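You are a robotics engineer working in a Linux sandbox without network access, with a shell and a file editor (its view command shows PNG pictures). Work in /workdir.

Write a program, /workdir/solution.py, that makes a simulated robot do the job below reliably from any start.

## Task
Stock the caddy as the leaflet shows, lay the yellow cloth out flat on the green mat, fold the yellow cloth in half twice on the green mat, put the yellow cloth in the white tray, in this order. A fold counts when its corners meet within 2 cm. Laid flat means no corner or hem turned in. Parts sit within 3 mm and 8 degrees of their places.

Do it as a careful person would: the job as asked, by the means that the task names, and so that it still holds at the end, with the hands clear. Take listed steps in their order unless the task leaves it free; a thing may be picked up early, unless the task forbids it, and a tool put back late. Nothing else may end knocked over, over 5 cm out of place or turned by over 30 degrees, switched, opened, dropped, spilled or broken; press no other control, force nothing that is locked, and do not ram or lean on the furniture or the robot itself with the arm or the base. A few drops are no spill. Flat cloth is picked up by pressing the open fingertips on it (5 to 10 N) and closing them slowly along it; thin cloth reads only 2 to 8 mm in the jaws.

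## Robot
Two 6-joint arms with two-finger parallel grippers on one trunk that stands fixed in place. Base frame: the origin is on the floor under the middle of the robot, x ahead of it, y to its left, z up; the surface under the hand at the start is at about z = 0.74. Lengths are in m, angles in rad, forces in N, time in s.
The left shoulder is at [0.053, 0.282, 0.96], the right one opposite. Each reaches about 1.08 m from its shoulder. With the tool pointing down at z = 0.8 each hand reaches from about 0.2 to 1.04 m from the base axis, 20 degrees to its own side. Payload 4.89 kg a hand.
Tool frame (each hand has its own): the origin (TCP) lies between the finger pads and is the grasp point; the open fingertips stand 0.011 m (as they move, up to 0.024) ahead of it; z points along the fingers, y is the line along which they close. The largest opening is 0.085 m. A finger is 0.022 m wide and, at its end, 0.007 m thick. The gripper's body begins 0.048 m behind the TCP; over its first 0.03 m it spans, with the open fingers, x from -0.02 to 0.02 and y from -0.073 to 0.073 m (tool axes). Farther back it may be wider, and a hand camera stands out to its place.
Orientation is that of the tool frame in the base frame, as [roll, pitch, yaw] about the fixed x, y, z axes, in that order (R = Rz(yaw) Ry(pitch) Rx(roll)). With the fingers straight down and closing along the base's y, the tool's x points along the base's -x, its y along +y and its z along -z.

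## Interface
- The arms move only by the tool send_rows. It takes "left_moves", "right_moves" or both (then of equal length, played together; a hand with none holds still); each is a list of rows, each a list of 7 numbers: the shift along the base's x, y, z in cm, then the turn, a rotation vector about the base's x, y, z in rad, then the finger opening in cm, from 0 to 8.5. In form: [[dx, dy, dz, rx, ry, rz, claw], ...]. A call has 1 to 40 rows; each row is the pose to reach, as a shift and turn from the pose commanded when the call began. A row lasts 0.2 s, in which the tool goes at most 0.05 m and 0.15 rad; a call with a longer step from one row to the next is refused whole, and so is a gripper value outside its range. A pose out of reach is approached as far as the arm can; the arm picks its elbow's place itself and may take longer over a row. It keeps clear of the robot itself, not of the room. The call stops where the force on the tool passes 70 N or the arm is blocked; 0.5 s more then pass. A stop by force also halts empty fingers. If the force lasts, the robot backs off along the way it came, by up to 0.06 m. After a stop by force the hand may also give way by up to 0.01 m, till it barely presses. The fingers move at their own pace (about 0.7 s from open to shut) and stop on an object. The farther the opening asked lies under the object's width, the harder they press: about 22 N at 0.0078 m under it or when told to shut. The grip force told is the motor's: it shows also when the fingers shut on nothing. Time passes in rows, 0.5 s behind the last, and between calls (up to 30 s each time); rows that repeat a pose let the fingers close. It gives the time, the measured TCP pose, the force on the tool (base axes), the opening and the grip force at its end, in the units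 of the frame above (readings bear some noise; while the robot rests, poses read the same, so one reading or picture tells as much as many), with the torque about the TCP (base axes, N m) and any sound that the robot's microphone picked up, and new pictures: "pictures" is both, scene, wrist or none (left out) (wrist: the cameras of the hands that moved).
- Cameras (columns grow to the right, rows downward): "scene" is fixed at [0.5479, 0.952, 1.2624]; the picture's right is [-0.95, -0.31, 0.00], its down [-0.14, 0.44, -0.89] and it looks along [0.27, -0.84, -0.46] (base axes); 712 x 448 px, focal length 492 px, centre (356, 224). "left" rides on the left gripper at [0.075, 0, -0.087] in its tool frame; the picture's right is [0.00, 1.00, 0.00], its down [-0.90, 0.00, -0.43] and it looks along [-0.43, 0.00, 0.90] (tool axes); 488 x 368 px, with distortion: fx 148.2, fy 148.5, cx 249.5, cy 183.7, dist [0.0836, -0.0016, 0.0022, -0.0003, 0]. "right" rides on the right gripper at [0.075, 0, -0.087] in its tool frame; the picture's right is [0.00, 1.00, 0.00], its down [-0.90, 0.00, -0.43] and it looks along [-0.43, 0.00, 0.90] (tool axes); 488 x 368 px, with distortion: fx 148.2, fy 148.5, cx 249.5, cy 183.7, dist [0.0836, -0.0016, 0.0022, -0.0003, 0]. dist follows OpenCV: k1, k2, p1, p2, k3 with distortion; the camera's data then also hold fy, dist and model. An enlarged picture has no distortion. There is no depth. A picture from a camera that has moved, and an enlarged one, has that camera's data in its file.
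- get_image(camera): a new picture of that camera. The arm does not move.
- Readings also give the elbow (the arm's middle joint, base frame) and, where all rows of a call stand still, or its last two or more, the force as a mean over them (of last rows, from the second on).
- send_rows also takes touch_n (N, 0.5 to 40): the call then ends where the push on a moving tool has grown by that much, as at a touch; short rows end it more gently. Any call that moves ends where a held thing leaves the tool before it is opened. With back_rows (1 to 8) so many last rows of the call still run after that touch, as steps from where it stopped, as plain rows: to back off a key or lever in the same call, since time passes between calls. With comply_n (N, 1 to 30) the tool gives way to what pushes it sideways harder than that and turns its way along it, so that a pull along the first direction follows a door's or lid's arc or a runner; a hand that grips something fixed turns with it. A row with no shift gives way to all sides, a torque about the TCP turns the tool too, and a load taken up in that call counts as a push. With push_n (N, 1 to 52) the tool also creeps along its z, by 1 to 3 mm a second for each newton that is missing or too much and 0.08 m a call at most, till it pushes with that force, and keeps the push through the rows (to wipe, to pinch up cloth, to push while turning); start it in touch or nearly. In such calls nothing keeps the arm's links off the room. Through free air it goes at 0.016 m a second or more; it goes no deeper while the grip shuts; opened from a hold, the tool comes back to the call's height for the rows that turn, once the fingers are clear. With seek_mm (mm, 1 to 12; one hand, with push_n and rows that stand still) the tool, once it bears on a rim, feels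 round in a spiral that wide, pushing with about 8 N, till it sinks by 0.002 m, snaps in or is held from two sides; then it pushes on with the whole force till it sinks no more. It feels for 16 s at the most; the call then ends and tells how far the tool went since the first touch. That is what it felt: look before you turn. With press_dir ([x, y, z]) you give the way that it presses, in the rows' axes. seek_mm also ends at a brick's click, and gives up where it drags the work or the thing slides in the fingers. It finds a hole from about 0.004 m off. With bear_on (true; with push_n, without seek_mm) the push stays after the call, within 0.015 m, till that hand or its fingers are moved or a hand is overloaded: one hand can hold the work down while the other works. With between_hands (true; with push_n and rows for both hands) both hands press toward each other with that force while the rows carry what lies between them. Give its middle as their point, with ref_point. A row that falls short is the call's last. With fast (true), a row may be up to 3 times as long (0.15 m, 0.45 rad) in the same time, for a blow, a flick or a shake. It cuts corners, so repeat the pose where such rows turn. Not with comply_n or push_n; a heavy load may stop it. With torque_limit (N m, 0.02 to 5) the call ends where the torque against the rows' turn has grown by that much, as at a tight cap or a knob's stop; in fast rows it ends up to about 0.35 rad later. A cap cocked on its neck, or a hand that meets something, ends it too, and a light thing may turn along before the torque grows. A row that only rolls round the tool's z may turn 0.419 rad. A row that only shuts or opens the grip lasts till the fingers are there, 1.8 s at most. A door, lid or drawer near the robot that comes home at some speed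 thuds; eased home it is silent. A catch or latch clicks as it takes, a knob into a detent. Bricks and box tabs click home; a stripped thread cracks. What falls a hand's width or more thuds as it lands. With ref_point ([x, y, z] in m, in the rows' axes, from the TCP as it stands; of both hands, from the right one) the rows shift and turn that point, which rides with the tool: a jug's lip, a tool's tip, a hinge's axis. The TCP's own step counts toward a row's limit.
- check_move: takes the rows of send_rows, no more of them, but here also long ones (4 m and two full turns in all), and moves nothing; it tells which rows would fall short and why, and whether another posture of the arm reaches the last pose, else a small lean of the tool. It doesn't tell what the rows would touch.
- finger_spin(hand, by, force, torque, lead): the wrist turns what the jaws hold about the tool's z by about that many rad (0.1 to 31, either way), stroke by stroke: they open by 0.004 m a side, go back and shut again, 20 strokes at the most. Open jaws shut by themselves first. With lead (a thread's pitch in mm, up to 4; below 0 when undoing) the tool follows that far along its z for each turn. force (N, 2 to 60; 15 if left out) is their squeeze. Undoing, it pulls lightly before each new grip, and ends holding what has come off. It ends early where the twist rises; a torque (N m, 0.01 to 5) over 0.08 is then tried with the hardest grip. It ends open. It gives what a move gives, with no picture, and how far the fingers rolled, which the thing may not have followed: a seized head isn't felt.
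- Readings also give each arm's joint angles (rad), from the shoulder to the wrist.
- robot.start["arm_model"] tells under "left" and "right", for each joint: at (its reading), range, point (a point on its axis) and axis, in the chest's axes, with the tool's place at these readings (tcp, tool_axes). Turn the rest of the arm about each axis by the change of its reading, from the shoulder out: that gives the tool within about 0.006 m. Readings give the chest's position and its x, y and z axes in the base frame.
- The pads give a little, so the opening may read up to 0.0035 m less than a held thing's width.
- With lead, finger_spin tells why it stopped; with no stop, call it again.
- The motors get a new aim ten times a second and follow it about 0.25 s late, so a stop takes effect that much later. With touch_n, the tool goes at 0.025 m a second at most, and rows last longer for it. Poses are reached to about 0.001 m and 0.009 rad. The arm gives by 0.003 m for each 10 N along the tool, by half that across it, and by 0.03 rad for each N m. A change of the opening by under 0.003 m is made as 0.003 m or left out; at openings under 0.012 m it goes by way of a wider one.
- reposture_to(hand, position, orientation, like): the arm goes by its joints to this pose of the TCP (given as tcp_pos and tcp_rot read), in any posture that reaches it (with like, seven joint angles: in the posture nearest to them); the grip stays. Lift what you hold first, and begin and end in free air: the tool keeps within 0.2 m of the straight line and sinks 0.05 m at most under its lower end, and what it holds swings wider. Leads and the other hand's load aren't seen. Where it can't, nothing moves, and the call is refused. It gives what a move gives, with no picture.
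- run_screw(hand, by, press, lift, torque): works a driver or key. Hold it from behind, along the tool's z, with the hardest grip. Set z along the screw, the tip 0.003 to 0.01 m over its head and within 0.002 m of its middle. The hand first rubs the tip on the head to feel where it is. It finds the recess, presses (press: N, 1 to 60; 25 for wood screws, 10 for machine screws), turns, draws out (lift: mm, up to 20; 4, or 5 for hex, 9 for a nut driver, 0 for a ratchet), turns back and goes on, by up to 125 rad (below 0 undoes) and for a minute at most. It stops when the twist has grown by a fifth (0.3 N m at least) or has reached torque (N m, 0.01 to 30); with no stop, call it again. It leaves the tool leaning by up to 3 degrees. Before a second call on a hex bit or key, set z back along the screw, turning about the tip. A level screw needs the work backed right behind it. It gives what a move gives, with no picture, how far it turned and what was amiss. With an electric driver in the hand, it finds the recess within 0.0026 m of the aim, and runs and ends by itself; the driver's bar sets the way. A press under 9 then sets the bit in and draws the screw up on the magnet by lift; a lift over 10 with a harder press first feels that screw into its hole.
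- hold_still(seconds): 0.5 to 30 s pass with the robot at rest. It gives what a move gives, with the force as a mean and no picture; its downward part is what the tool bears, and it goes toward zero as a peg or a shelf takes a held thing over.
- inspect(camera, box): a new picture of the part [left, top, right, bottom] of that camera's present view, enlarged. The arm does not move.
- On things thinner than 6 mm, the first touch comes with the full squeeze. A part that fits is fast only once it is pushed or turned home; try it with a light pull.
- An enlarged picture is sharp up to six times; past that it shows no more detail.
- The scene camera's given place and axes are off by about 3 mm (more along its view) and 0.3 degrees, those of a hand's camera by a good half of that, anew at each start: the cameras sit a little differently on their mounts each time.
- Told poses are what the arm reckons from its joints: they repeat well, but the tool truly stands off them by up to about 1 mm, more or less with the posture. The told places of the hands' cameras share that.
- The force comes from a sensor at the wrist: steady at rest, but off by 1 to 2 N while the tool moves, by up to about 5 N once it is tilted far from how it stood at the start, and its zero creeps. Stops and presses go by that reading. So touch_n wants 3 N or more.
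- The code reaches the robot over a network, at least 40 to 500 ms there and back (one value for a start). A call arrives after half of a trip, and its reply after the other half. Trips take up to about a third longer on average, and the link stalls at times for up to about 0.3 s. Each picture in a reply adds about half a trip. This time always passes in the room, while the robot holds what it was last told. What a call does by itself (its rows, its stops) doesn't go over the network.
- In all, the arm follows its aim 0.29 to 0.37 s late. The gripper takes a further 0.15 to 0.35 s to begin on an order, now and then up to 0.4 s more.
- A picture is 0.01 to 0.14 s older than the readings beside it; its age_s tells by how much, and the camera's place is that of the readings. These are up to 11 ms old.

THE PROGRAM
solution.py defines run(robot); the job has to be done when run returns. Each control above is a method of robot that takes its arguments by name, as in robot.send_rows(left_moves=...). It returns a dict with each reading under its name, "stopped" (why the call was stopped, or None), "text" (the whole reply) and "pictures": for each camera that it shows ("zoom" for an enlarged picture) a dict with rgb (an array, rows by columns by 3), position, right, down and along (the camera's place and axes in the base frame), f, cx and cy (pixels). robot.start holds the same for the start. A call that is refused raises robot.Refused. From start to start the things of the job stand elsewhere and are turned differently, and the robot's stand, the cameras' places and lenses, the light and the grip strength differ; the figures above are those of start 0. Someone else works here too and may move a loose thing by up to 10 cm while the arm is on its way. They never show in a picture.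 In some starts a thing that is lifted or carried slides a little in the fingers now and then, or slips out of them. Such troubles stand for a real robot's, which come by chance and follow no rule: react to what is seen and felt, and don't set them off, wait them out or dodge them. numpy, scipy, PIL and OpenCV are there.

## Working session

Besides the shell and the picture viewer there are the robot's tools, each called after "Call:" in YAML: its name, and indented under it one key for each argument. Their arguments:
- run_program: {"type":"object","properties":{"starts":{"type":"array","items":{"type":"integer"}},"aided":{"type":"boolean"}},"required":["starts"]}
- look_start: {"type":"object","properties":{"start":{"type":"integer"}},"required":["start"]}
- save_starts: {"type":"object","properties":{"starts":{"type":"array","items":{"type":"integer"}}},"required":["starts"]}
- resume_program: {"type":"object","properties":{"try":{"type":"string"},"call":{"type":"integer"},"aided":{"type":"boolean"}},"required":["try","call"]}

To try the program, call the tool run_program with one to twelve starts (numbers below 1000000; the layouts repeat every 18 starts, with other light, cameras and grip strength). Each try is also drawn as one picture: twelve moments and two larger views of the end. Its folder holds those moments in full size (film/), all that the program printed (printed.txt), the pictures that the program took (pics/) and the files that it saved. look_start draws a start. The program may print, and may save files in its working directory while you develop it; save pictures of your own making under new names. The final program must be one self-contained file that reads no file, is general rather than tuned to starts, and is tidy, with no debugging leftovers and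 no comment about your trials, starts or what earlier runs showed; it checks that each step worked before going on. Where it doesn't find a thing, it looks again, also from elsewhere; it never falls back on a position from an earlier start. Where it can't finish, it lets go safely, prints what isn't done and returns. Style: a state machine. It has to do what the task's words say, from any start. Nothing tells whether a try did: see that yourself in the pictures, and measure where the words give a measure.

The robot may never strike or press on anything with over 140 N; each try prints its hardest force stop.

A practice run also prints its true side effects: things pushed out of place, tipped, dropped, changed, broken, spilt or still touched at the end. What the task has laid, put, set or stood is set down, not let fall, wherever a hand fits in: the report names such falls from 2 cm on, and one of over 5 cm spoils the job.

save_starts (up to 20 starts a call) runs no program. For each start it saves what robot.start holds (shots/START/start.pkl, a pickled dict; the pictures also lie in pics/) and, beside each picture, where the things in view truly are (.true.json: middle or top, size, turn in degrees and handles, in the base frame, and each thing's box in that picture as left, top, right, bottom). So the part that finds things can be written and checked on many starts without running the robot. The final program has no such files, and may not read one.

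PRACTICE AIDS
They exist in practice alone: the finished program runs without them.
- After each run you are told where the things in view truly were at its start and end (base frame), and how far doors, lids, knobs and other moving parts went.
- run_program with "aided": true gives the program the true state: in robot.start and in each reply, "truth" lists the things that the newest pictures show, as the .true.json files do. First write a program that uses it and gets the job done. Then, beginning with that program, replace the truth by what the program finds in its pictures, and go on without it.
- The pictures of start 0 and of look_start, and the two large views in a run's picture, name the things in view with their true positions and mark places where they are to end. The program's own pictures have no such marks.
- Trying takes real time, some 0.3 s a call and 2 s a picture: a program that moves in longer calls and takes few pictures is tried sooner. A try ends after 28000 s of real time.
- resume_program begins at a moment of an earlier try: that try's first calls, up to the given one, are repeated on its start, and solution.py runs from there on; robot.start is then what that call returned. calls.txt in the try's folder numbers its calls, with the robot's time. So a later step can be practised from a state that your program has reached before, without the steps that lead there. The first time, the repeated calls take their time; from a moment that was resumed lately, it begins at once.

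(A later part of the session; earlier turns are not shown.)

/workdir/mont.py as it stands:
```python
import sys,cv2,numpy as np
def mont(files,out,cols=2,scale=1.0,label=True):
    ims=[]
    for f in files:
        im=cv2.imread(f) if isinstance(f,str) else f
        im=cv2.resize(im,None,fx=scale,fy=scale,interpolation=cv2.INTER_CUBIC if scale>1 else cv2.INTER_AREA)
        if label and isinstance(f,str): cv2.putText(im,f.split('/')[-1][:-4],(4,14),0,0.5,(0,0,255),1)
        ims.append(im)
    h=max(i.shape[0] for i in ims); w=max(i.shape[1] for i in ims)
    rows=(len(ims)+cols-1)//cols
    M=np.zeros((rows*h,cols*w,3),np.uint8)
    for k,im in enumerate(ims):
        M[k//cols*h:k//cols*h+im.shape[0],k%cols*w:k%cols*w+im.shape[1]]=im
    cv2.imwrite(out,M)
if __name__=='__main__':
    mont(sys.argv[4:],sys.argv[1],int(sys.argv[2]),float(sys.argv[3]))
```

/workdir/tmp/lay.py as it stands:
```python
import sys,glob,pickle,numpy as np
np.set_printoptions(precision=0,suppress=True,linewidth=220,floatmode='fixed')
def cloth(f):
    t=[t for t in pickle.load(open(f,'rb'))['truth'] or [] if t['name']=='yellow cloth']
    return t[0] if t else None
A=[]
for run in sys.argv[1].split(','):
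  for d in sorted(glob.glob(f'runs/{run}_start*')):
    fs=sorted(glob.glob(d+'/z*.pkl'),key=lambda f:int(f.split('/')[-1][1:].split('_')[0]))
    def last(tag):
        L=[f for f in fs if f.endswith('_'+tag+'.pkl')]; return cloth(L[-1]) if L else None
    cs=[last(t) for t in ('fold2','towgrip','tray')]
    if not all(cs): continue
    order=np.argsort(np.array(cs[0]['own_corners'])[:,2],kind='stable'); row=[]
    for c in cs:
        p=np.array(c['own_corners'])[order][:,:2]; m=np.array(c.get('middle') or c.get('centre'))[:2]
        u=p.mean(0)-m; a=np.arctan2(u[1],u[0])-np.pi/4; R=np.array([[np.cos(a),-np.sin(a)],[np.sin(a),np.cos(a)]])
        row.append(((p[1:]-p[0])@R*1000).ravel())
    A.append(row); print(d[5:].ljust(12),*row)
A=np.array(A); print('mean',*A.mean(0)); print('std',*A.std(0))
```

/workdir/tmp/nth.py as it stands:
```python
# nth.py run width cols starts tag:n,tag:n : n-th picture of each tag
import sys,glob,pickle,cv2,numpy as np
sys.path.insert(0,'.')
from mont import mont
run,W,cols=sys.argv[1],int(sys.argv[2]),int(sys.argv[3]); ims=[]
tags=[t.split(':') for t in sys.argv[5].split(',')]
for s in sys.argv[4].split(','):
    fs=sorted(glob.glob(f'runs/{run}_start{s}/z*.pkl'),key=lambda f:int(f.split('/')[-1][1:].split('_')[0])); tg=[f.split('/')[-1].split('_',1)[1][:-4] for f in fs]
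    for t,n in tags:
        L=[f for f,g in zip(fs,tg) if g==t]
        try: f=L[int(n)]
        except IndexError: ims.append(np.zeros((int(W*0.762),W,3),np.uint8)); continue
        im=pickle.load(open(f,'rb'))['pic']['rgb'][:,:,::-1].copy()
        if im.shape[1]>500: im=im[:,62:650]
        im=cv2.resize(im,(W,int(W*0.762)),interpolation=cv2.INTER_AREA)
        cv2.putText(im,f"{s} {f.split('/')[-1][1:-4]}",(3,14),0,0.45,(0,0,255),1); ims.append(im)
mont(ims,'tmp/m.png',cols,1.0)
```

Call:
run_program:
  starts: [54,56,59,60,32,53,43,45,64,47,49,52]
  aided: true

```text
start 54: the program ran to its end; ended at 837 s after 516 calls; force stops 0; side effects: none; picture: runs/051_start54/film.png
truly, at the start (base frame, m): air blower middle [0.714, 0.305, 0.802], turned -87.0 degrees; acetone dropper middle [0.736, 0.206, 0.785], turned 82.0 degrees; alcohol dropper middle [0.827, 0.185, 0.785], turned 103.0 degrees; swab tube middle [0.786, 0.275, 0.787], turned 131.0 degrees; inspection loupe middle [0.674, 0.237, 0.763], turned -80.0 degrees; lens tissue pack middle [0.709, 0.521, 0.771], turned 114.0 degrees; finger cot tub middle [0.777, 0.381, 0.765], turned -3.0 degrees; lens brush middle [0.696, 0.436, 0.786], turned -100.0 degrees; yellow cloth middle [0.731, -0.386, 0.759], its own corners [[0.697, -0.3, 0.741], [0.743, -0.351, 0.741], [0.735, -0.356, 0.778], [0.627, -0.472, 0.741]], 29% lying open; green mat top [0.82, -0.02, 0.742], turned -90.0 degrees; white tray top [0.999, -0.338, 0.744], turned -70.0 degrees; cleaning caddy middle [0.89, 0.34, 0.754], turned -90.0 degrees
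truly, at the end (base frame, m): air blower middle [0.92, 0.427, 0.81], turned -87.0 degrees; acetone dropper middle [0.921, 0.357, 0.793], turned 83.0 degrees; alcohol dropper middle [0.921, 0.3, 0.793], turned 103.0 degrees; swab tube middle [0.921, 0.246, 0.795], turned 131.0 degrees; inspection loupe middle [0.855, 0.433, 0.771], turned -54.0 degrees; lens tissue pack middle [0.857, 0.359, 0.779], turned 91.0 degrees; finger cot tub middle [0.856, 0.29, 0.773], turned -6.0 degrees; lens brush middle [0.856, 0.24, 0.794], turned -48.0 degrees; yellow cloth middle [0.991, -0.337, 0.749], its own corners [[0.918, -0.275, 0.75], [0.917, -0.269, 0.748], [0.92, -0.265, 0.746], [0.919, -0.268, 0.745]], 26% lying open; green mat top [0.82, -0.02, 0.742], turned -90.0 degrees; white tray top [0.999, -0.338, 0.744], turned -70.0 degrees; cleaning caddy middle [0.889, 0.341, 0.754], turned -90.0 degrees
truly, parts that move: brown mailer right inner wall turns from 90 (shut) to 0 (open) degrees: -0 at the start, -0 to -0 on the way, -0 at the end; brown mailer right wall top turns from 90 (shut) to 0 (open) degrees: -0 at the start, -0 to -0 on the way, -0 at the end; brown mailer right outer wall turns from 90 (shut) to 0 (open) degrees: -0 at the start, -0 to -0 on the way, -0 at the end
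take: the finger cot tub has moved
third_corner: the third corner doesn't trail open
All done.

start 56: the program ran to its end; ended at 1286 s after 735 calls; force stops 0; side effects: none; picture: runs/051_start56/film.png
truly, at the start (base frame, m): air blower middle [0.675, 0.298, 0.802], turned 11.0 degrees; acetone dropper middle [0.912, 0.545, 0.785], turned -122.0 degrees; alcohol dropper middle [0.726, 0.484, 0.785], turned 168.0 degrees; swab tube middle [0.782, 0.422, 0.787], turned -135.0 degrees; inspection loupe middle [0.601, 0.021, 0.763], turned 76.0 degrees; lens tissue pack middle [0.716, 0.566, 0.771], turned 134.0 degrees; finger cot tub middle [0.784, 0.277, 0.765], turned -65.0 degrees; lens brush middle [0.658, 0.426, 0.786], turned -96.0 degrees; yellow cloth middle [0.73, -0.333, 0.757], its own corners [[0.696, -0.244, 0.741], [0.782, -0.28, 0.742], [0.783, -0.289, 0.746], [0.622, -0.39, 0.741]], 26% lying open; white tray top [1.053, -0.322, 0.744], turned -55.0 degrees
truly, at the end (base frame, m): air blower middle [0.922, 0.426, 0.81], turned 19.0 degrees; acetone dropper middle [0.922, 0.356, 0.793], turned -123.0 degrees; alcohol dropper middle [0.922, 0.298, 0.793], turned 168.0 degrees; swab tube middle [0.921, 0.245, 0.795], turned -135.0 degrees; inspection loupe middle [0.856, 0.433, 0.771], turned 101.0 degrees; lens tissue pack middle [0.857, 0.359, 0.779], turned 89.0 degrees; finger cot tub middle [0.856, 0.289, 0.773], turned -66.0 degrees; lens brush middle [0.856, 0.24, 0.794], turned -44.0 degrees; yellow cloth middle [1.014, -0.348, 0.749], its own corners [[0.92, -0.309, 0.758], [0.925, -0.318, 0.751], [0.923, -0.319, 0.745], [0.927, -0.321, 0.765]], 26% lying open; green mat top [0.82, -0.02, 0.742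], turned -90.0 degrees; white tray top [1.023, -0.345, 0.744], turned -56.0 degrees; cleaning caddy middle [0.89, 0.34, 0.754], turned -90.0 degrees
truly, parts that move: brown mailer right inner wall turns from 90 (shut) to 0 (open) degrees: -0 at the start, -0 to -0 on the way, -0 at the end; brown mailer right lid wing turns from 90 (shut) to 0 (open) degrees: 0 at the start, 0 to 0 on the way, 0 at the end; brown mailer right wall top turns from 90 (shut) to 0 (open) degrees: -0 at the start, -0 to -0 on the way, -0 at the end; brown mailer right outer wall turns from 90 (shut) to 0 (open) degrees: -0 at the start, -0 to -0 on the way, -0 at the end
put: the inspection loupe doesn't go into its pocket
third_corner: the third corner doesn't trail open
check_flat: a corner is turned in
All done.

start 59: the program ran to its end; ended at 904 s after 476 calls; force stops 0; side effects: none; picture: runs/051_start59/film.png
truly, at the start (base frame, m): air blower middle [0.781, 0.209, 0.802], turned -16.0 degrees; acetone dropper middle [0.707, 0.46, 0.785], turned -130.0 degrees; alcohol dropper middle [0.695, 0.191, 0.785], turned 140.0 degrees; swab tube middle [0.823, 0.289, 0.787], turned 0.0 degrees; inspection loupe middle [0.771, 0.308, 0.763], turned -100.0 degrees; lens tissue pack middle [0.785, 0.409, 0.771], turned 47.0 degrees; finger cot tub middle [0.786, 0.14, 0.765], turned -67.0 degrees; lens brush middle [0.689, 0.284, 0.786], turned -109.0 degrees; yellow cloth middle [0.771, -0.395, 0.758], its own corners [[0.725, -0.301, 0.741], [0.796, -0.323, 0.744], [0.807, -0.346, 0.767], [0.696, -0.52, 0.741]], 31% lying open; green mat top [0.87, -0.07, 0.742], turned -90.0 degrees; white tray top [1.092, -0.367, 0.744], turned -68.0 degrees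; cleaning caddy middle [0.94, 0.29, 0.754], turned -90.0 degrees
truly, at the end (base frame, m): air blower middle [0.971, 0.374, 0.81], turned -16.0 degrees; acetone dropper middle [0.972, 0.305, 0.793], turned -87.0 degrees; alcohol dropper middle [0.972, 0.248, 0.793], turned -177.0 degrees; swab tube middle [0.971, 0.193, 0.795], turned 0.0 degrees; inspection loupe middle [0.905, 0.38, 0.771], turned 19.0 degrees; lens tissue pack middle [0.906, 0.306, 0.779], turned 90.0 degrees; finger cot tub middle [0.905, 0.237, 0.773], turned -66.0 degrees; lens brush middle [0.905, 0.188, 0.794], turned -99.0 degrees; yellow cloth middle [1.049, -0.386, 0.749], its own corners [[0.964, -0.337, 0.745], [0.966, -0.335, 0.746], [0.958, -0.337, 0.746], [0.962, -0.345, 0.75]], 26% lying open; green mat top [0.87, -0.07, 0.742], turned -90.0 degrees; white tray top [1.057, -0.38, 0.744], turned -67.0 degrees
truly, parts that move: brown mailer right inner wall turns from 90 (shut) to 0 (open) degrees: -0 at the start, -0 to -0 on the way, -0 at the end; brown mailer right wall top turns from 90 (shut) to 0 (open) degrees: -0 at the start, -0 to -0 on the way, -0 at the end; brown mailer right outer wall turns from 90 (shut) to 0 (open) degrees: -0 at the start, -0 to -0 on the way, -0 at the end
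put: stopped in row 5 (left hand): the held thing left the tool; the commanded pose is now the measured one
All done.

start 60: the program ran to its end; ended at 676 s after 442 calls; force stops 0; side effects: none; picture: runs/051_start60/film.png
truly, at the start (base frame, m): air blower middle [0.932, 0.526, 0.802], turned -87.0 degrees; acetone dropper middle [0.836, 0.424, 0.785], turned 69.0 degrees; alcohol dropper middle [0.761, 0.556, 0.785], turned -146.0 degrees; swab tube middle [0.687, 0.313, 0.787], turned -136.0 degrees; inspection loupe middle [0.747, 0.28, 0.763], turned 89.0 degrees; lens tissue pack middle [0.83, 0.284, 0.771], turned -103.0 degrees; finger cot tub middle [0.745, 0.198, 0.765], turned -87.0 degrees; lens brush middle [0.691, 0.266, 0.786], turned -101.0 degrees; yellow cloth middle [0.766, -0.376, 0.757], its own corners [[0.73, -0.285, 0.746], [0.806, -0.333, 0.743], [0.811, -0.349, 0.77], [0.663, -0.429, 0.741]], 30% lying open; green mat top [0.87, -0.02, 0.742], turned -90.0 degrees; white tray top [1.028, -0.371, 0.744], turned -73.0 degrees; cleaning caddy middle [0.94, 0.34, 0.754], turned -90.0 degrees
truly, at the end (base frame, m): air blower middle [0.971, 0.424, 0.81], turned -80.0 degrees; acetone dropper middle [0.971, 0.355, 0.793], turned 112.0 degrees; alcohol dropper middle [0.971, 0.297, 0.793], turned -104.0 degrees; swab tube middle [0.972, 0.244, 0.795], turned -137.0 degrees; inspection loupe middle [0.906, 0.432, 0.771], turned 114.0 degrees; lens tissue pack middle [0.907, 0.357, 0.779], turned -90.0 degrees; finger cot tub middle [0.906, 0.289, 0.773], turned -33.0 degrees; lens brush middle [0.906, 0.239, 0.794], turned -50.0 degrees; yellow cloth middle [1.02, -0.377, 0.749], its own corners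 [[0.944, -0.309, 0.745], [0.945, -0.312, 0.747], [0.944, -0.309, 0.748], [0.942, -0.33, 0.749]], 25% lying open; green mat top [0.87, -0.02, 0.742], turned -90.0 degrees; white tray top [1.028, -0.371, 0.744], turned -73.0 degrees
truly, parts that move: brown mailer right inner wall turns from 90 (shut) to 0 (open) degrees: -0 at the start, -0 to -0 on the way, -0 at the end; brown mailer right lid wing turns from 90 (shut) to 0 (open) degrees: 0 at the start, 0 to 0 on the way, 0 at the end; brown mailer right wall top turns from 90 (shut) to 0 (open) degrees: -0 at the start, -0 to -0 on the way, -0 at the end; brown mailer right outer wall turns from 90 (shut) to 0 (open) degrees: -0 at the start, -0 to -0 on the way, -0 at the end; brown mailer right back ear turns from 90 (shut) to 0 (open) degrees: 0 at the start, 0 to 0 on the way, 0 at the end
put: stopped in row 4 (left hand): the held thing left the tool; the commanded pose is now the measured one
put: stopped in row 5 (left hand): the held thing left the tool; the commanded pose is now the measured one
All done.

start 32: the program ran to its end; ended at 742 s after 371 calls; force stops 0; side effects: none; picture: runs/051_start32/film.png
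truly, at the start (base frame, m): air blower middle [0.647, 0.483, 0.802], turned -121.0 degrees; acetone dropper middle [0.803, 0.476, 0.785], turned 111.0 degrees; alcohol dropper middle [0.703, 0.154, 0.785], turned 174.0 degrees; swab tube middle [0.786, 0.225, 0.787], turned -109.0 degrees; inspection loupe middle [0.64, 0.284, 0.763], turned -9.0 degrees; lens tissue pack middle [0.684, 0.221, 0.771], turned 13.0 degrees; finger cot tub middle [0.731, 0.372, 0.765], turned -57.0 degrees; lens brush middle [0.642, 0.35, 0.786], turned -96.0 degrees; yellow cloth middle [0.713, -0.432, 0.759], its own corners [[0.677, -0.341, 0.752], [0.752, -0.339, 0.741], [0.762, -0.392, 0.765], [0.614, -0.478, 0.741]], 28% lying open; green mat top [0.82, -0.07, 0.742], turned -90.0 degrees; white tray top [0.988, -0.386, 0.744], turned -69.0 degrees
truly, at the end (base frame, m): air blower middle [0.922, 0.374, 0.81], turned -121.0 degrees; acetone dropper middle [0.921, 0.305, 0.793], turned 111.0 degrees; alcohol dropper middle [0.921, 0.249, 0.793], turned 174.0 degrees; swab tube middle [0.921, 0.194, 0.795], turned -109.0 degrees; inspection loupe middle [0.856, 0.381, 0.771], turned -11.0 degrees; lens tissue pack middle [0.857, 0.307, 0.779], turned 90.0 degrees; finger cot tub middle [0.857, 0.238, 0.773], turned -58.0 degrees; lens brush middle [0.856, 0.189, 0.794], turned -44.0 degrees; yellow cloth middle [0.986, -0.392, 0.749], its own corners [[0.904, -0.335, 0.745], [0.906, -0.336, 0.747], [0.901, -0.333, 0.748], [0.903, -0.345, 0.75]], 26% lying open; green mat top [0.82, -0.07, 0.742], turned -90.0 degrees; white tray top [0.988, -0.386, 0.744], turned -69.0 degrees; cleaning caddy middle [0.89, 0.29, 0.754], turned -90.0 degrees
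truly, parts that move: brown mailer right inner wall turns from 90 (shut) to 0 (open) degrees: -0 at the start, -0 to -0 on the way, -0 at the end; brown mailer right wall top turns from 90 (shut) to 0 (open) degrees: -0 at the start, -0 to -0 on the way, -0 at the end; brown mailer right outer wall turns from 90 (shut) to 0 (open) degrees: -0 at the start, -0 to -0 on the way, -0 at the end; brown mailer right back ear turns from 90 (shut) to 0 (open) degrees: 0 at the start, 0 to 0 on the way, 0 at the end
All done.

start 53: the program ran to its end; ended at 738 s after 442 calls; force stops 0; side effects: none; picture: runs/051_start53/film.png
truly, at the start (base frame, m): air blower middle [0.676, 0.33, 0.802], turned -2.0 degrees; acetone dropper middle [0.728, 0.593, 0.785], turned 71.0 degrees; alcohol dropper middle [0.741, 0.317, 0.785], turned -140.0 degrees; swab tube middle [0.792, 0.563, 0.787], turned 125.0 degrees; inspection loupe middle [0.762, 0.238, 0.763], turned 16.0 degrees; lens tissue pack middle [0.768, 0.439, 0.771], turned 40.0 degrees; finger cot tub middle [0.659, 0.476, 0.765], turned -86.0 degrees; lens brush middle [0.698, 0.403, 0.786], turned -71.0 degrees; yellow cloth middle [0.727, -0.405, 0.759], its own corners [[0.695, -0.316, 0.745], [0.756, -0.347, 0.741], [0.781, -0.371, 0.757], [0.64, -0.485, 0.741]], 26% lying open; green mat top [0.82, -0.02, 0.742], turned -90.0 degrees; white tray top [0.947, -0.345, 0.744], turned -77.0 degrees; cleaning caddy middle [0.89, 0.34, 0.754], turned -90.0 degrees
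truly, at the end (base frame, m): air blower middle [0.921, 0.425, 0.81], turned -2.0 degrees; acetone dropper middle [0.921, 0.356, 0.793], turned 71.0 degrees; alcohol dropper middle [0.921, 0.299, 0.793], turned -140.0 degrees; swab tube middle [0.921, 0.245, 0.795], turned 125.0 degrees; inspection loupe middle [0.855, 0.431, 0.771], turned 42.0 degrees; lens tissue pack middle [0.857, 0.357, 0.779], turned 90.0 degrees; finger cot tub middle [0.856, 0.289, 0.773], turned -86.0 degrees; lens brush middle [0.857, 0.239, 0.794], turned -20.0 degrees; yellow cloth middle [0.943, -0.345, 0.749], its own corners [[0.865, -0.276, 0.745], [0.87, -0.297, 0.761], [0.869, -0.276, 0.755], [0.869, -0.279, 0.747]], 25% lying open; green mat top [0.82, -0.02, 0.742], turned -90.0 degrees; white tray top [0.947, -0.345, 0.744], turned -77.0 degrees; cleaning caddy middle [0.89, 0.34, 0.754], turned -90.0 degrees
truly, parts that move: brown mailer right inner wall turns from 90 (shut) to 0 (open) degrees: -0 at the start, -0 to -0 on the way, -0 at the end; brown mailer right wall top turns from 90 (shut) to 0 (open) degrees: -0 at the start, -0 to -0 on the way, -0 at the end; brown mailer right back ear turns from 90 (shut) to 0 (open) degrees: 0 at the start, 0 to 0 on the way, 0 at the end; brown mailer right outer wall turns from 90 (shut) to 0 (open) degrees: -0 at the start, -0 to -0 on the way, -0 at the end
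first_corner: the cloth hangs bunched
first_corner: the cloth hangs bunched
All done.

start 43: the program ran to its end; ended at 679 s after 410 calls; force stops 0; side effects: none; picture: runs/051_start43/film.png
truly, at the start (base frame, m): air blower middle [0.815, 0.31, 0.802], turned -40.0 degrees; acetone dropper middle [0.798, 0.562, 0.785], turned 101.0 degrees; alcohol dropper middle [0.81, 0.221, 0.785], turned -75.0 degrees; swab tube middle [0.708, 0.237, 0.787], turned 93.0 degrees; inspection loupe middle [0.735, 0.331, 0.763], turned 83.0 degrees; lens tissue pack middle [0.808, 0.402, 0.771], turned 130.0 degrees; finger cot tub middle [0.704, 0.493, 0.765], turned 166.0 degrees; lens brush middle [0.803, 0.462, 0.786], turned -96.0 degrees; yellow cloth middle [0.773, -0.378, 0.759], its own corners [[0.745, -0.283, 0.741], [0.819, -0.326, 0.743], [0.809, -0.346, 0.771], [0.672, -0.433, 0.741]], 25% lying open; white tray top [1.007, -0.346, 0.744], turned -83.0 degrees
truly, at the end (base frame, m): air blower middle [0.972, 0.424, 0.81], turned -40.0 degrees; acetone dropper middle [0.971, 0.355, 0.793], turned 144.0 degrees; alcohol dropper middle [0.972, 0.298, 0.793], turned -35.0 degrees; swab tube middle [0.971, 0.244, 0.795], turned 93.0 degrees; inspection loupe middle [0.905, 0.432, 0.771], turned 109.0 degrees; lens tissue pack middle [0.906, 0.358, 0.779], turned 90.0 degrees; finger cot tub middle [0.905, 0.289, 0.773], turned 158.0 degrees; lens brush middle [0.905, 0.24, 0.794], turned -44.0 degrees; yellow cloth middle [1.001, -0.347, 0.749], its own corners [[0.948, -0.26, 0.745], [0.93, -0.274, 0.745], [0.934, -0.267, 0.747], [0.934, -0.293, 0.756]], 26% lying open; green mat top [0.87, -0.02, 0.742], turned -90.0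 degrees; white tray top [1.007, -0.346, 0.744], turned -83.0 degrees
truly, parts that move: brown mailer right inner wall turns from 90 (shut) to 0 (open) degrees: -0 at the start, -0 to -0 on the way, -0 at the end; brown mailer right wall top turns from 90 (shut) to 0 (open) degrees: -0 at the start, -0 to -0 on the way, -0 at the end; brown mailer right outer wall turns from 90 (shut) to 0 (open) degrees: -0 at the start, -0 to -0 on the way, -0 at the end; brown mailer right back ear turns from 90 (shut) to 0 (open) degrees: 0 at the start, 0 to 0 on the way, 0 at the end
take: the finger cot tub has moved
All done.

start 45: the program ran to its end; ended at 810 s after 504 calls; force stops 0; side effects: none; picture: runs/051_start45/film.png
truly, at the start (base frame, m): air blower middle [0.709, 0.272, 0.802], turned 57.0 degrees; acetone dropper middle [0.805, 0.45, 0.785], turned -109.0 degrees; alcohol dropper middle [0.752, 0.354, 0.785], turned 64.0 degrees; swab tube middle [0.7, 0.594, 0.787], turned 168.0 degrees; inspection loupe middle [0.832, 0.269, 0.763], turned 149.0 degrees; lens tissue pack middle [0.827, 0.598, 0.771], turned 101.0 degrees; finger cot tub middle [0.727, 0.415, 0.765], turned 109.0 degrees; lens brush middle [0.819, 0.521, 0.786], turned -87.0 degrees; yellow cloth middle [0.787, -0.271, 0.758], its own corners [[0.751, -0.176, 0.741], [0.821, -0.203, 0.743], [0.835, -0.226, 0.755], [0.692, -0.365, 0.741]], 26% lying open; green mat top [0.87, 0.03, 0.742], turned -90.0 degrees; white tray top [1.056, -0.307, 0.744], turned -88.0 degrees; cleaning caddy middle [0.94, 0.39, 0.754], turned -90.0 degrees
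truly, at the end (base frame, m): air blower middle [0.973, 0.476, 0.81], turned 63.0 degrees; acetone dropper middle [0.972, 0.405, 0.793], turned -74.0 degrees; alcohol dropper middle [0.972, 0.348, 0.793], turned 107.0 degrees; swab tube middle [0.971, 0.294, 0.795], turned -152.0 degrees; inspection loupe middle [0.906, 0.482, 0.771], turned 174.0 degrees; lens tissue pack middle [0.907, 0.409, 0.779], turned 90.0 degrees; finger cot tub middle [0.906, 0.339, 0.773], turned 110.0 degrees; lens brush middle [0.907, 0.29, 0.794], turned -36.0 degrees; yellow cloth middle [1.052, -0.304, 0.749], its own corners [[0.998, -0.216, 0.745], [1.0, -0.218, 0.747], [1.004, -0.217, 0.751], [1.001, -0.233, 0.755]], 26% lying open; green mat top [0.87, 0.03, 0.742], turned -90.0 degrees; white tray top [1.054, -0.309, 0.744], turned -89.0 degrees
truly, parts that move: brown mailer right inner wall turns from 90 (shut) to 0 (open) degrees: -0 at the start, -0 to -0 on the way, -0 at the end; brown mailer right back ear turns from 90 (shut) to 0 (open) degrees: 0 at the start, 0 to 0 on the way, 0 at the end; brown mailer right lid wing turns from 90 (shut) to 0 (open) degrees: 0 at the start, 0 to 0 on the way, 0 at the end; brown mailer right wall top turns from 90 (shut) to 0 (open) degrees: -0 at the start, -0 to -0 on the way, -0 at the end; brown mailer right outer wall turns from 90 (shut) to 0 (open) degrees: -0 at the start, -0 to -0 on the way, -0 at the end
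third_corner: the third corner doesn't trail open
All done.

start 64: the program ran to its end; ended at 785 s after 473 calls; force stops 0; side effects: none; picture: runs/051_start64/film.png
truly, at the start (base frame, m): air blower middle [0.734, 0.259, 0.802], turned 102.0 degrees; acetone dropper middle [0.725, 0.153, 0.785], turned 93.0 degrees; alcohol dropper middle [0.834, 0.199, 0.785], turned -170.0 degrees; swab tube middle [0.687, 0.407, 0.787], turned 177.0 degrees; inspection loupe middle [0.82, 0.273, 0.763], turned -50.0 degrees; lens tissue pack middle [0.787, 0.384, 0.771], turned 70.0 degrees; finger cot tub middle [0.778, 0.156, 0.765], turned -6.0 degrees; lens brush middle [0.678, 0.325, 0.786], turned -95.0 degrees; yellow cloth middle [0.754, -0.436, 0.761], its own corners [[0.717, -0.351, 0.748], [0.794, -0.381, 0.741], [0.807, -0.393, 0.754], [0.671, -0.487, 0.741]], 24% lying open; green mat top [0.87, -0.07, 0.742], turned -90.0 degrees; white tray top [0.981, -0.402, 0.744], turned -92.0 degrees; white tray middle [0.981, -0.402, 0.752], turned -92.0 degrees; cleaning caddy middle [0.94, 0.29, 0.754], turned -90.0 degrees
truly, at the end (base frame, m): air blower middle [0.972, 0.375, 0.81], turned 102.0 degrees; acetone dropper middle [0.971, 0.304, 0.793], turned 136.0 degrees; alcohol dropper middle [0.971, 0.248, 0.793], turned -127.0 degrees; swab tube middle [0.971, 0.194, 0.795], turned 177.0 degrees; inspection loupe middle [0.906, 0.381, 0.771], turned -24.0 degrees; lens tissue pack middle [0.907, 0.307, 0.779], turned 90.0 degrees; finger cot tub middle [0.905, 0.239, 0.773], turned -7.0 degrees; lens brush middle [0.907, 0.189, 0.794], turned -44.0 degrees; yellow cloth middle [0.975, -0.41, 0.75], its own corners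 [[0.922, -0.32, 0.748], [0.916, -0.336, 0.749], [0.919, -0.328, 0.745], [0.921, -0.331, 0.747]], 26% lying open; green mat top [0.87, -0.07, 0.742], turned -90.0 degrees; white tray top [0.981, -0.402, 0.744], turned -92.0 degrees
truly, parts that move: brown mailer right inner wall turns from 90 (shut) to 0 (open) degrees: -0 at the start, -0 to -0 on the way, -0 at the end; brown mailer right wall top turns from 90 (shut) to 0 (open) degrees: -0 at the start, -0 to -0 on the way, -0 at the end
first_corner: the cloth hangs bunched
second_corner: the second corner doesn't trail open
All done.

start 47: the program ran to its end; ended at 900 s after 553 calls; force stops 0; side effects: none; picture: runs/051_start47/film.png
truly, at the start (base frame, m): air blower middle [0.764, 0.437, 0.802], turned 108.0 degrees; acetone dropper middle [0.629, 0.471, 0.785], turned 69.0 degrees; alcohol dropper middle [0.787, 0.182, 0.785], turned 60.0 degrees; swab tube middle [0.779, 0.236, 0.787], turned -88.0 degrees; inspection loupe middle [0.695, 0.23, 0.763], turned -20.0 degrees; lens tissue pack middle [0.693, 0.56, 0.771], turned 158.0 degrees; finger cot tub middle [0.676, 0.358, 0.765], turned 23.0 degrees; lens brush middle [0.747, 0.302, 0.786], turned -121.0 degrees; yellow cloth middle [0.703, -0.34, 0.759], its own corners [[0.666, -0.254, 0.741], [0.743, -0.28, 0.744], [0.758, -0.297, 0.752], [0.592, -0.385, 0.741]], 25% lying open; green mat top [0.82, -0.02, 0.742], turned -90.0 degrees; white tray top [0.976, -0.361, 0.744], turned -105.0 degrees; white tray middle [0.976, -0.361, 0.752], turned -105.0 degrees; cleaning caddy middle [0.89, 0.34, 0.754], turned -90.0 degrees
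truly, at the end (base frame, m): air blower middle [0.921, 0.425, 0.81], turned 108.0 degrees; acetone dropper middle [0.921, 0.356, 0.793], turned 69.0 degrees; alcohol dropper middle [0.921, 0.299, 0.793], turned 61.0 degrees; swab tube middle [0.921, 0.245, 0.795], turned -88.0 degrees; inspection loupe middle [0.855, 0.431, 0.771], turned 5.0 degrees; lens tissue pack middle [0.854, 0.359, 0.779], turned -90.0 degrees; finger cot tub middle [0.855, 0.287, 0.773], turned 75.0 degrees; lens brush middle [0.856, 0.239, 0.794], turned -69.0 degrees; yellow cloth middle [0.841, 0.046, 0.749], its own corners [[0.975, 0.108, 0.752], [1.001, 0.122, 0.745], [0.705, 0.112, 0.743], [0.715, 0.038, 0.745]], 42% lying open; green mat top [0.82, -0.02, 0.742], turned -90.0 degrees; white tray top [0.976, -0.361, 0.744], turned -105.0 degrees; cleaning caddy middle [0.89, 0.34, 0.754], turned -90.0 degrees
truly, parts that move: brown mailer right inner wall turns from 90 (shut) to 0 (open) degrees: -0 at the start, -0 to -0 on the way, -0 at the end; brown mailer right wall top turns from 90 (shut) to 0 (open) degrees: -0 at the start, -0 to -0 on the way, -0 at the end; brown mailer right outer wall turns from 90 (shut) to 0 (open) degrees: -0 at the start, -0 to -0 on the way, -0 at the end
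put: the caddy isn't where it was
check_folds: the cloth doesn't lie as it should
third_corner: the third corner doesn't trail open
second_corner: the second corner doesn't trail open
Not done: laying the cloth out flat, folding it twice, putting it in the tray

start 49: the program ran to its end; ended at 759 s after 460 calls; force stops 0; side effects: none; picture: runs/051_start49/film.png
truly, at the start (base frame, m): air blower middle [0.806, 0.394, 0.802], turned -130.0 degrees; acetone dropper middle [0.722, 0.611, 0.785], turned -41.0 degrees; alcohol dropper middle [0.688, 0.271, 0.785], turned -43.0 degrees; swab tube middle [0.787, 0.563, 0.787], turned -155.0 degrees; inspection loupe middle [0.791, 0.263, 0.763], turned -55.0 degrees; lens tissue pack middle [0.879, 0.571, 0.771], turned 177.0 degrees; finger cot tub middle [0.716, 0.395, 0.765], turned -154.0 degrees; lens brush middle [0.817, 0.481, 0.786], turned -117.0 degrees; yellow cloth middle [0.781, -0.27, 0.76], its own corners [[0.754, -0.182, 0.741], [0.827, -0.222, 0.742], [0.833, -0.233, 0.752], [0.67, -0.313, 0.741]], 24% lying open; green mat top [0.87, 0.03, 0.742], turned -90.0 degrees; white tray top [1.002, -0.316, 0.744], turned -107.0 degrees; cleaning caddy middle [0.94, 0.39, 0.754], turned -90.0 degrees
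truly, at the end (base frame, m): air blower middle [0.972, 0.476, 0.81], turned -130.0 degrees; acetone dropper middle [0.971, 0.406, 0.793], turned 125.0 degrees; alcohol dropper middle [0.971, 0.349, 0.793], turned -1.0 degrees; swab tube middle [0.971, 0.295, 0.795], turned -112.0 degrees; inspection loupe middle [0.906, 0.483, 0.771], turned -29.0 degrees; lens tissue pack middle [0.905, 0.408, 0.779], turned 90.0 degrees; finger cot tub middle [0.905, 0.338, 0.773], turned -104.0 degrees; lens brush middle [0.905, 0.291, 0.794], turned -62.0 degrees; yellow cloth middle [0.925, -0.037, 0.752], its own corners [[1.062, -0.065, 0.762], [0.863, 0.086, 0.761], [1.058, -0.068, 0.77], [0.803, 0.034, 0.754]], 28% lying open; green mat top [0.87, 0.03, 0.742], turned -90.0 degrees; white tray top [1.002, -0.316, 0.744], turned -107.0 degrees
truly, parts that move: brown mailer right inner wall turns from 90 (shut) to 0 (open) degrees: -0 at the start, -0 to -0 on the way, -0 at the end; brown mailer right back ear turns from 90 (shut) to 0 (open) degrees: 0 at the start, 0 to 0 on the way, 0 at the end; brown mailer right lid wing turns from 90 (shut) to 0 (open) degrees: 0 at the start, 0 to 0 on the way, 0 at the end
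put: stopped in row 5 (left hand): the held thing left the tool; the commanded pose is now the measured one
first_corner: the cloth hangs bunched
third_corner: the third corner doesn't trail open
third_corner: the third corner doesn't trail open
Not done: laying the cloth out flat, folding it twice, putting it in the tray

start 52: the program ran to its end; ended at 1052 s after 542 calls; force stops 0; side effects: none; picture: runs/051_start52/film.png
truly, at the start (base frame, m): air blower middle [0.794, 0.257, 0.802], turned -64.0 degrees; acetone dropper middle [0.699, 0.428, 0.785], turned -167.0 degrees; alcohol dropper middle [0.662, 0.134, 0.785], turned -87.0 degrees; swab tube middle [0.783, 0.162, 0.787], turned 123.0 degrees; inspection loupe middle [0.707, 0.202, 0.763], turned -107.0 degrees; lens tissue pack middle [0.778, 0.399, 0.771], turned -89.0 degrees; finger cot tub middle [0.715, 0.139, 0.765], turned -90.0 degrees; lens brush middle [0.727, 0.345, 0.786], turned -80.0 degrees; yellow cloth middle [0.775, -0.428, 0.759], its own corners [[0.732, -0.338, 0.746], [0.802, -0.37, 0.741], [0.82, -0.393, 0.755], [0.683, -0.495, 0.744]], 27% lying open; green mat top [0.87, -0.07, 0.742], turned -90.0 degrees; white tray top [0.998, -0.416, 0.744], turned -94.0 degrees; cleaning caddy middle [0.94, 0.29, 0.754], turned -90.0 degrees
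truly, at the end (base frame, m): air blower middle [0.971, 0.375, 0.81], turned -63.0 degrees; acetone dropper middle [0.971, 0.305, 0.793], turned -124.0 degrees; alcohol dropper middle [0.971, 0.249, 0.793], turned -44.0 degrees; swab tube middle [0.971, 0.194, 0.795], turned 122.0 degrees; inspection loupe middle [0.906, 0.382, 0.771], turned -108.0 degrees; lens tissue pack middle [0.905, 0.309, 0.779], turned -90.0 degrees; finger cot tub middle [0.905, 0.238, 0.773], turned -38.0 degrees; lens brush middle [0.905, 0.191, 0.794], turned -28.0 degrees; yellow cloth middle [1.005, -0.427, 0.748], its own corners [[0.97, -0.332, 0.746], [0.965, -0.334, 0.745], [0.965, -0.34, 0.755], [0.968, -0.337, 0.755]], 26% lying open; green mat top [0.87, -0.07, 0.742], turned -90.0 degrees; white tray top [1.014, -0.431, 0.744], turned -96.0 degrees
truly, parts that move: brown mailer right inner wall turns from 90 (shut) to 0 (open) degrees: -0 at the start, -0 to -0 on the way, -0 at the end; brown mailer right wall top turns from 90 (shut) to 0 (open) degrees: -0 at the start, -0 to -0 on the way, -0 at the end; brown mailer right outer wall turns from 90 (shut) to 0 (open) degrees: -0 at the start, -0 to -0 on the way, -0 at the end
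take: the finger cot tub has moved
third_corner: the third corner doesn't trail open
All done.
```

```bash
cd /workdir; for d in runs/051_start*; do echo -n "${d#runs/}: "; grep "^RES tray\|^TOWGRIP\|^RES fold2" $d/log.txt | cut -d']' -f1 | paste -sd' '; done; python3 tmp/lay.py 051; python3 tmp/tow.py 051;  for d in runs/051_start*; do echo -n "${d#runs/}: "; awk '/^STATE/{s=$2; first=1} /^SPAN/&&s=="third_corner"{printf "span %s ", $2} /^overhang/&&s=="third_corner"&&first{printf "oh %s | ", $2; first=0} /^FAIL/{printf "F(%s) ", $2}' $d/log.txt; echo; done; python3 tmp/nth.py 051 380 4 54,56,59,60,32,53,43,45,64,52 fold2:-1,tray:-1
```

```text
051_start32: RES fold2 [3, 5, 7, 8, 10, 11 TOWGRIP 0.0059 0.32 RES tray [3, 5, 6, 10, 11, 12
051_start43: RES fold2 [9, 16, 21, 23, 24, 32 TOWGRIP 0.0064 0.32 RES tray [8, 16, 22, 23, 28, 37
051_start45: RES fold2 [2, 7, 8, 9, 11, 12 TOWGRIP 0.008 0.58 RES tray [3, 6, 9, 17, 17, 20
051_start47: RES fold2 [3, 9, 11, 17, 25, 26
051_start49: 
051_start52: RES fold2 [2, 8, 10, 10, 12, 12 TOWGRIP 0.0068 0.32 RES tray [4, 5, 10, 11, 12, 13
051_start53: RES fold2 [4, 9, 12, 12, 14, 15 TOWGRIP 0.0073 0.12 RES tray [5, 9, 11, 22, 23, 27
051_start54: RES fold2 [1, 5, 7, 7, 7, 8 TOWGRIP 0.0068 0.34 RES tray [3, 4, 5, 6, 9, 11
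051_start56: RES fold2 [5, 14, 14, 17, 19, 24 TOWGRIP 0.0067 0.52 RES tray [6, 12, 14, 16, 17, 20
051_start59: RES fold2 [2, 5, 8, 9, 10, 12 TOWGRIP 0.0049 0.7 RES tray [3, 6, 8, 10, 10, 11
051_start60: RES fold2 [3, 8, 10, 11, 11, 13 TOWGRIP 0.005 0.46 RES tray [3, 3, 4, 18, 21, 21
051_start64: RES fold2 [2, 8, 10, 10, 15, 16 TOWGRIP 0.0076 0.2 RES tray [4, 7, 9, 9, 11, 17
051_start32  [-3.  1.  6.  8.  1.  7.] [-4.  1.  4.  7. -9.  6.] [ -1.  -2.   3.   3. -10.   3.]
051_start43  [-13.  18.  -4.  20. -25.  17.] [-13.  20.  -4.  19. -27.  16.] [-15.  17.  -8.  14. -34.  12.]
051_start45  [-2.  0.  4.  4. -1.  4.] [ -3.  -1.  -0.  -1. -12.  -5.] [ -1.  -2.   0.  -6. -16.  -7.]
051_start52  [ 7. -4.  4.  5.  3.  4.] [ 6. -3.  1.  5. -3.  6.] [ 4. -4. -2. -4. -6. -2.]
051_start53  [-3. -3.  5.  4. -1. -1.] [ -4.  -3.   1.   2. -13.  -2.] [ -3.  -4.  -0.  -4. -21.  -3.]
051_start54  [ 0. -1.  5.  5.  2.  4.] [ 1. -1. -0.  6. -5.  5.] [ 3. -1. -1.  2. -7.  1.]
051_start56  [-0. -1. 10.  2.  1. -2.] [ 1. -2. 13.  2. -1. -4.] [ 0. -2. 10. -2. -4. -3.]
051_start59  [-1. -1.  3. 10.  4.  6.] [-0. -2.  3.  7. -4.  2.] [ 1. -2.  2.  6. -7.  4.]
051_start60  [-3.  1.  8.  8. -3.  8.] [ -3.   0.   3.   4. -17.   7.] [ -3.  -1.   0.   0. -21.   4.]
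051_start64  [-14.  -4. -16.  -3.  -7.   2.] [-11.  -4. -15.  -3. -13.   1.] [ -8.   1. -11.  -1. -17.   3.]
mean [-3.  1.  3.  6. -3.  5.] [ -3.   1.   1.   5. -10.   3.] [ -2.   0.  -1.   1. -14.   1.]
std [6. 6. 7. 6. 8. 5.] [5. 6. 7. 6. 7. 6.] [5. 6. 5. 5. 9. 5.]
051_start32  tray [ 988. -386.] yaw 21.0 approach-diag -47 heading-diag -11 offset [-4. -5.]
051_start43  tray [1007. -346.] yaw 7.0 approach-diag -30 heading-diag -21 offset [-6. -0.]
051_start45  tray [1054. -309.] yaw 1.0 approach-diag -10 heading-diag -14 offset [-2.  5.]
051_start52  tray [1014. -431.] yaw -6.0 approach-diag -9 heading-diag -16 offset [-9.  3.]
051_start53  tray [ 947. -345.] yaw 13.0 approach-diag -44 heading-diag -9 offset [-4.  1.]
051_start54  tray [ 999. -338.] yaw 20.0 approach-diag -42 heading-diag -19 offset [-7.  4.]
051_start56  tray [1023. -345.] yaw 34.0 approach-diag -59 heading-diag -7 offset [-9.  3.]
051_start59  tray [1057. -380.] yaw 23.0 approach-diag -44 heading-diag -8 offset [-10.  -2.]
051_start60  tray [1028. -371.] yaw 17.0 approach-diag -45 heading-diag -14 offset [-9. -3.]
051_start64  tray [ 981. -402.] yaw -2.0 approach-diag -23 heading-diag -9 offset [-6. -8.]
051_start32: span 0.255 oh 0.0479 | 
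051_start43: F(take) span 0.2544 oh 0.0599 | 
051_start45: span 0.2514 oh 0.0333 | F(third_corner) span 0.2331 oh 0.0284 | 
051_start47: F(put) span 0.2549 oh 0.052 | F(check_folds) span 0.2594 oh -0.0034 | F(third_corner) F(second_corner) 
051_start49: F(put) F(first_corner) span 0.2576 oh 0.008 | F(third_corner) span 0.2529 oh 0.0428 | F(third_corner) 
051_start52: F(take) span 0.2588 oh 0.0593 | F(third_corner) span 0.2523 oh 0.0663 | 
051_start53: F(first_corner) F(first_corner) span 0.245 oh 0.0369 | 
051_start54: F(take) span 0.2544 oh -0.0072 | F(third_corner) span 0.2415 oh 0.0589 | 
051_start56: F(put) span 0.2172 oh 0.049 | F(third_corner) span 0.2468 oh 0.0366 | F(check_flat) span 0.2686 oh 0.0374 | 
051_start59: F(put) span 0.2507 oh 0.046 | 
051_start60: F(put) F(put) span 0.2522 oh 0.0464 | 
051_start64: F(first_corner) F(second_corner) span 0.2461 oh 0.0489 | 
```

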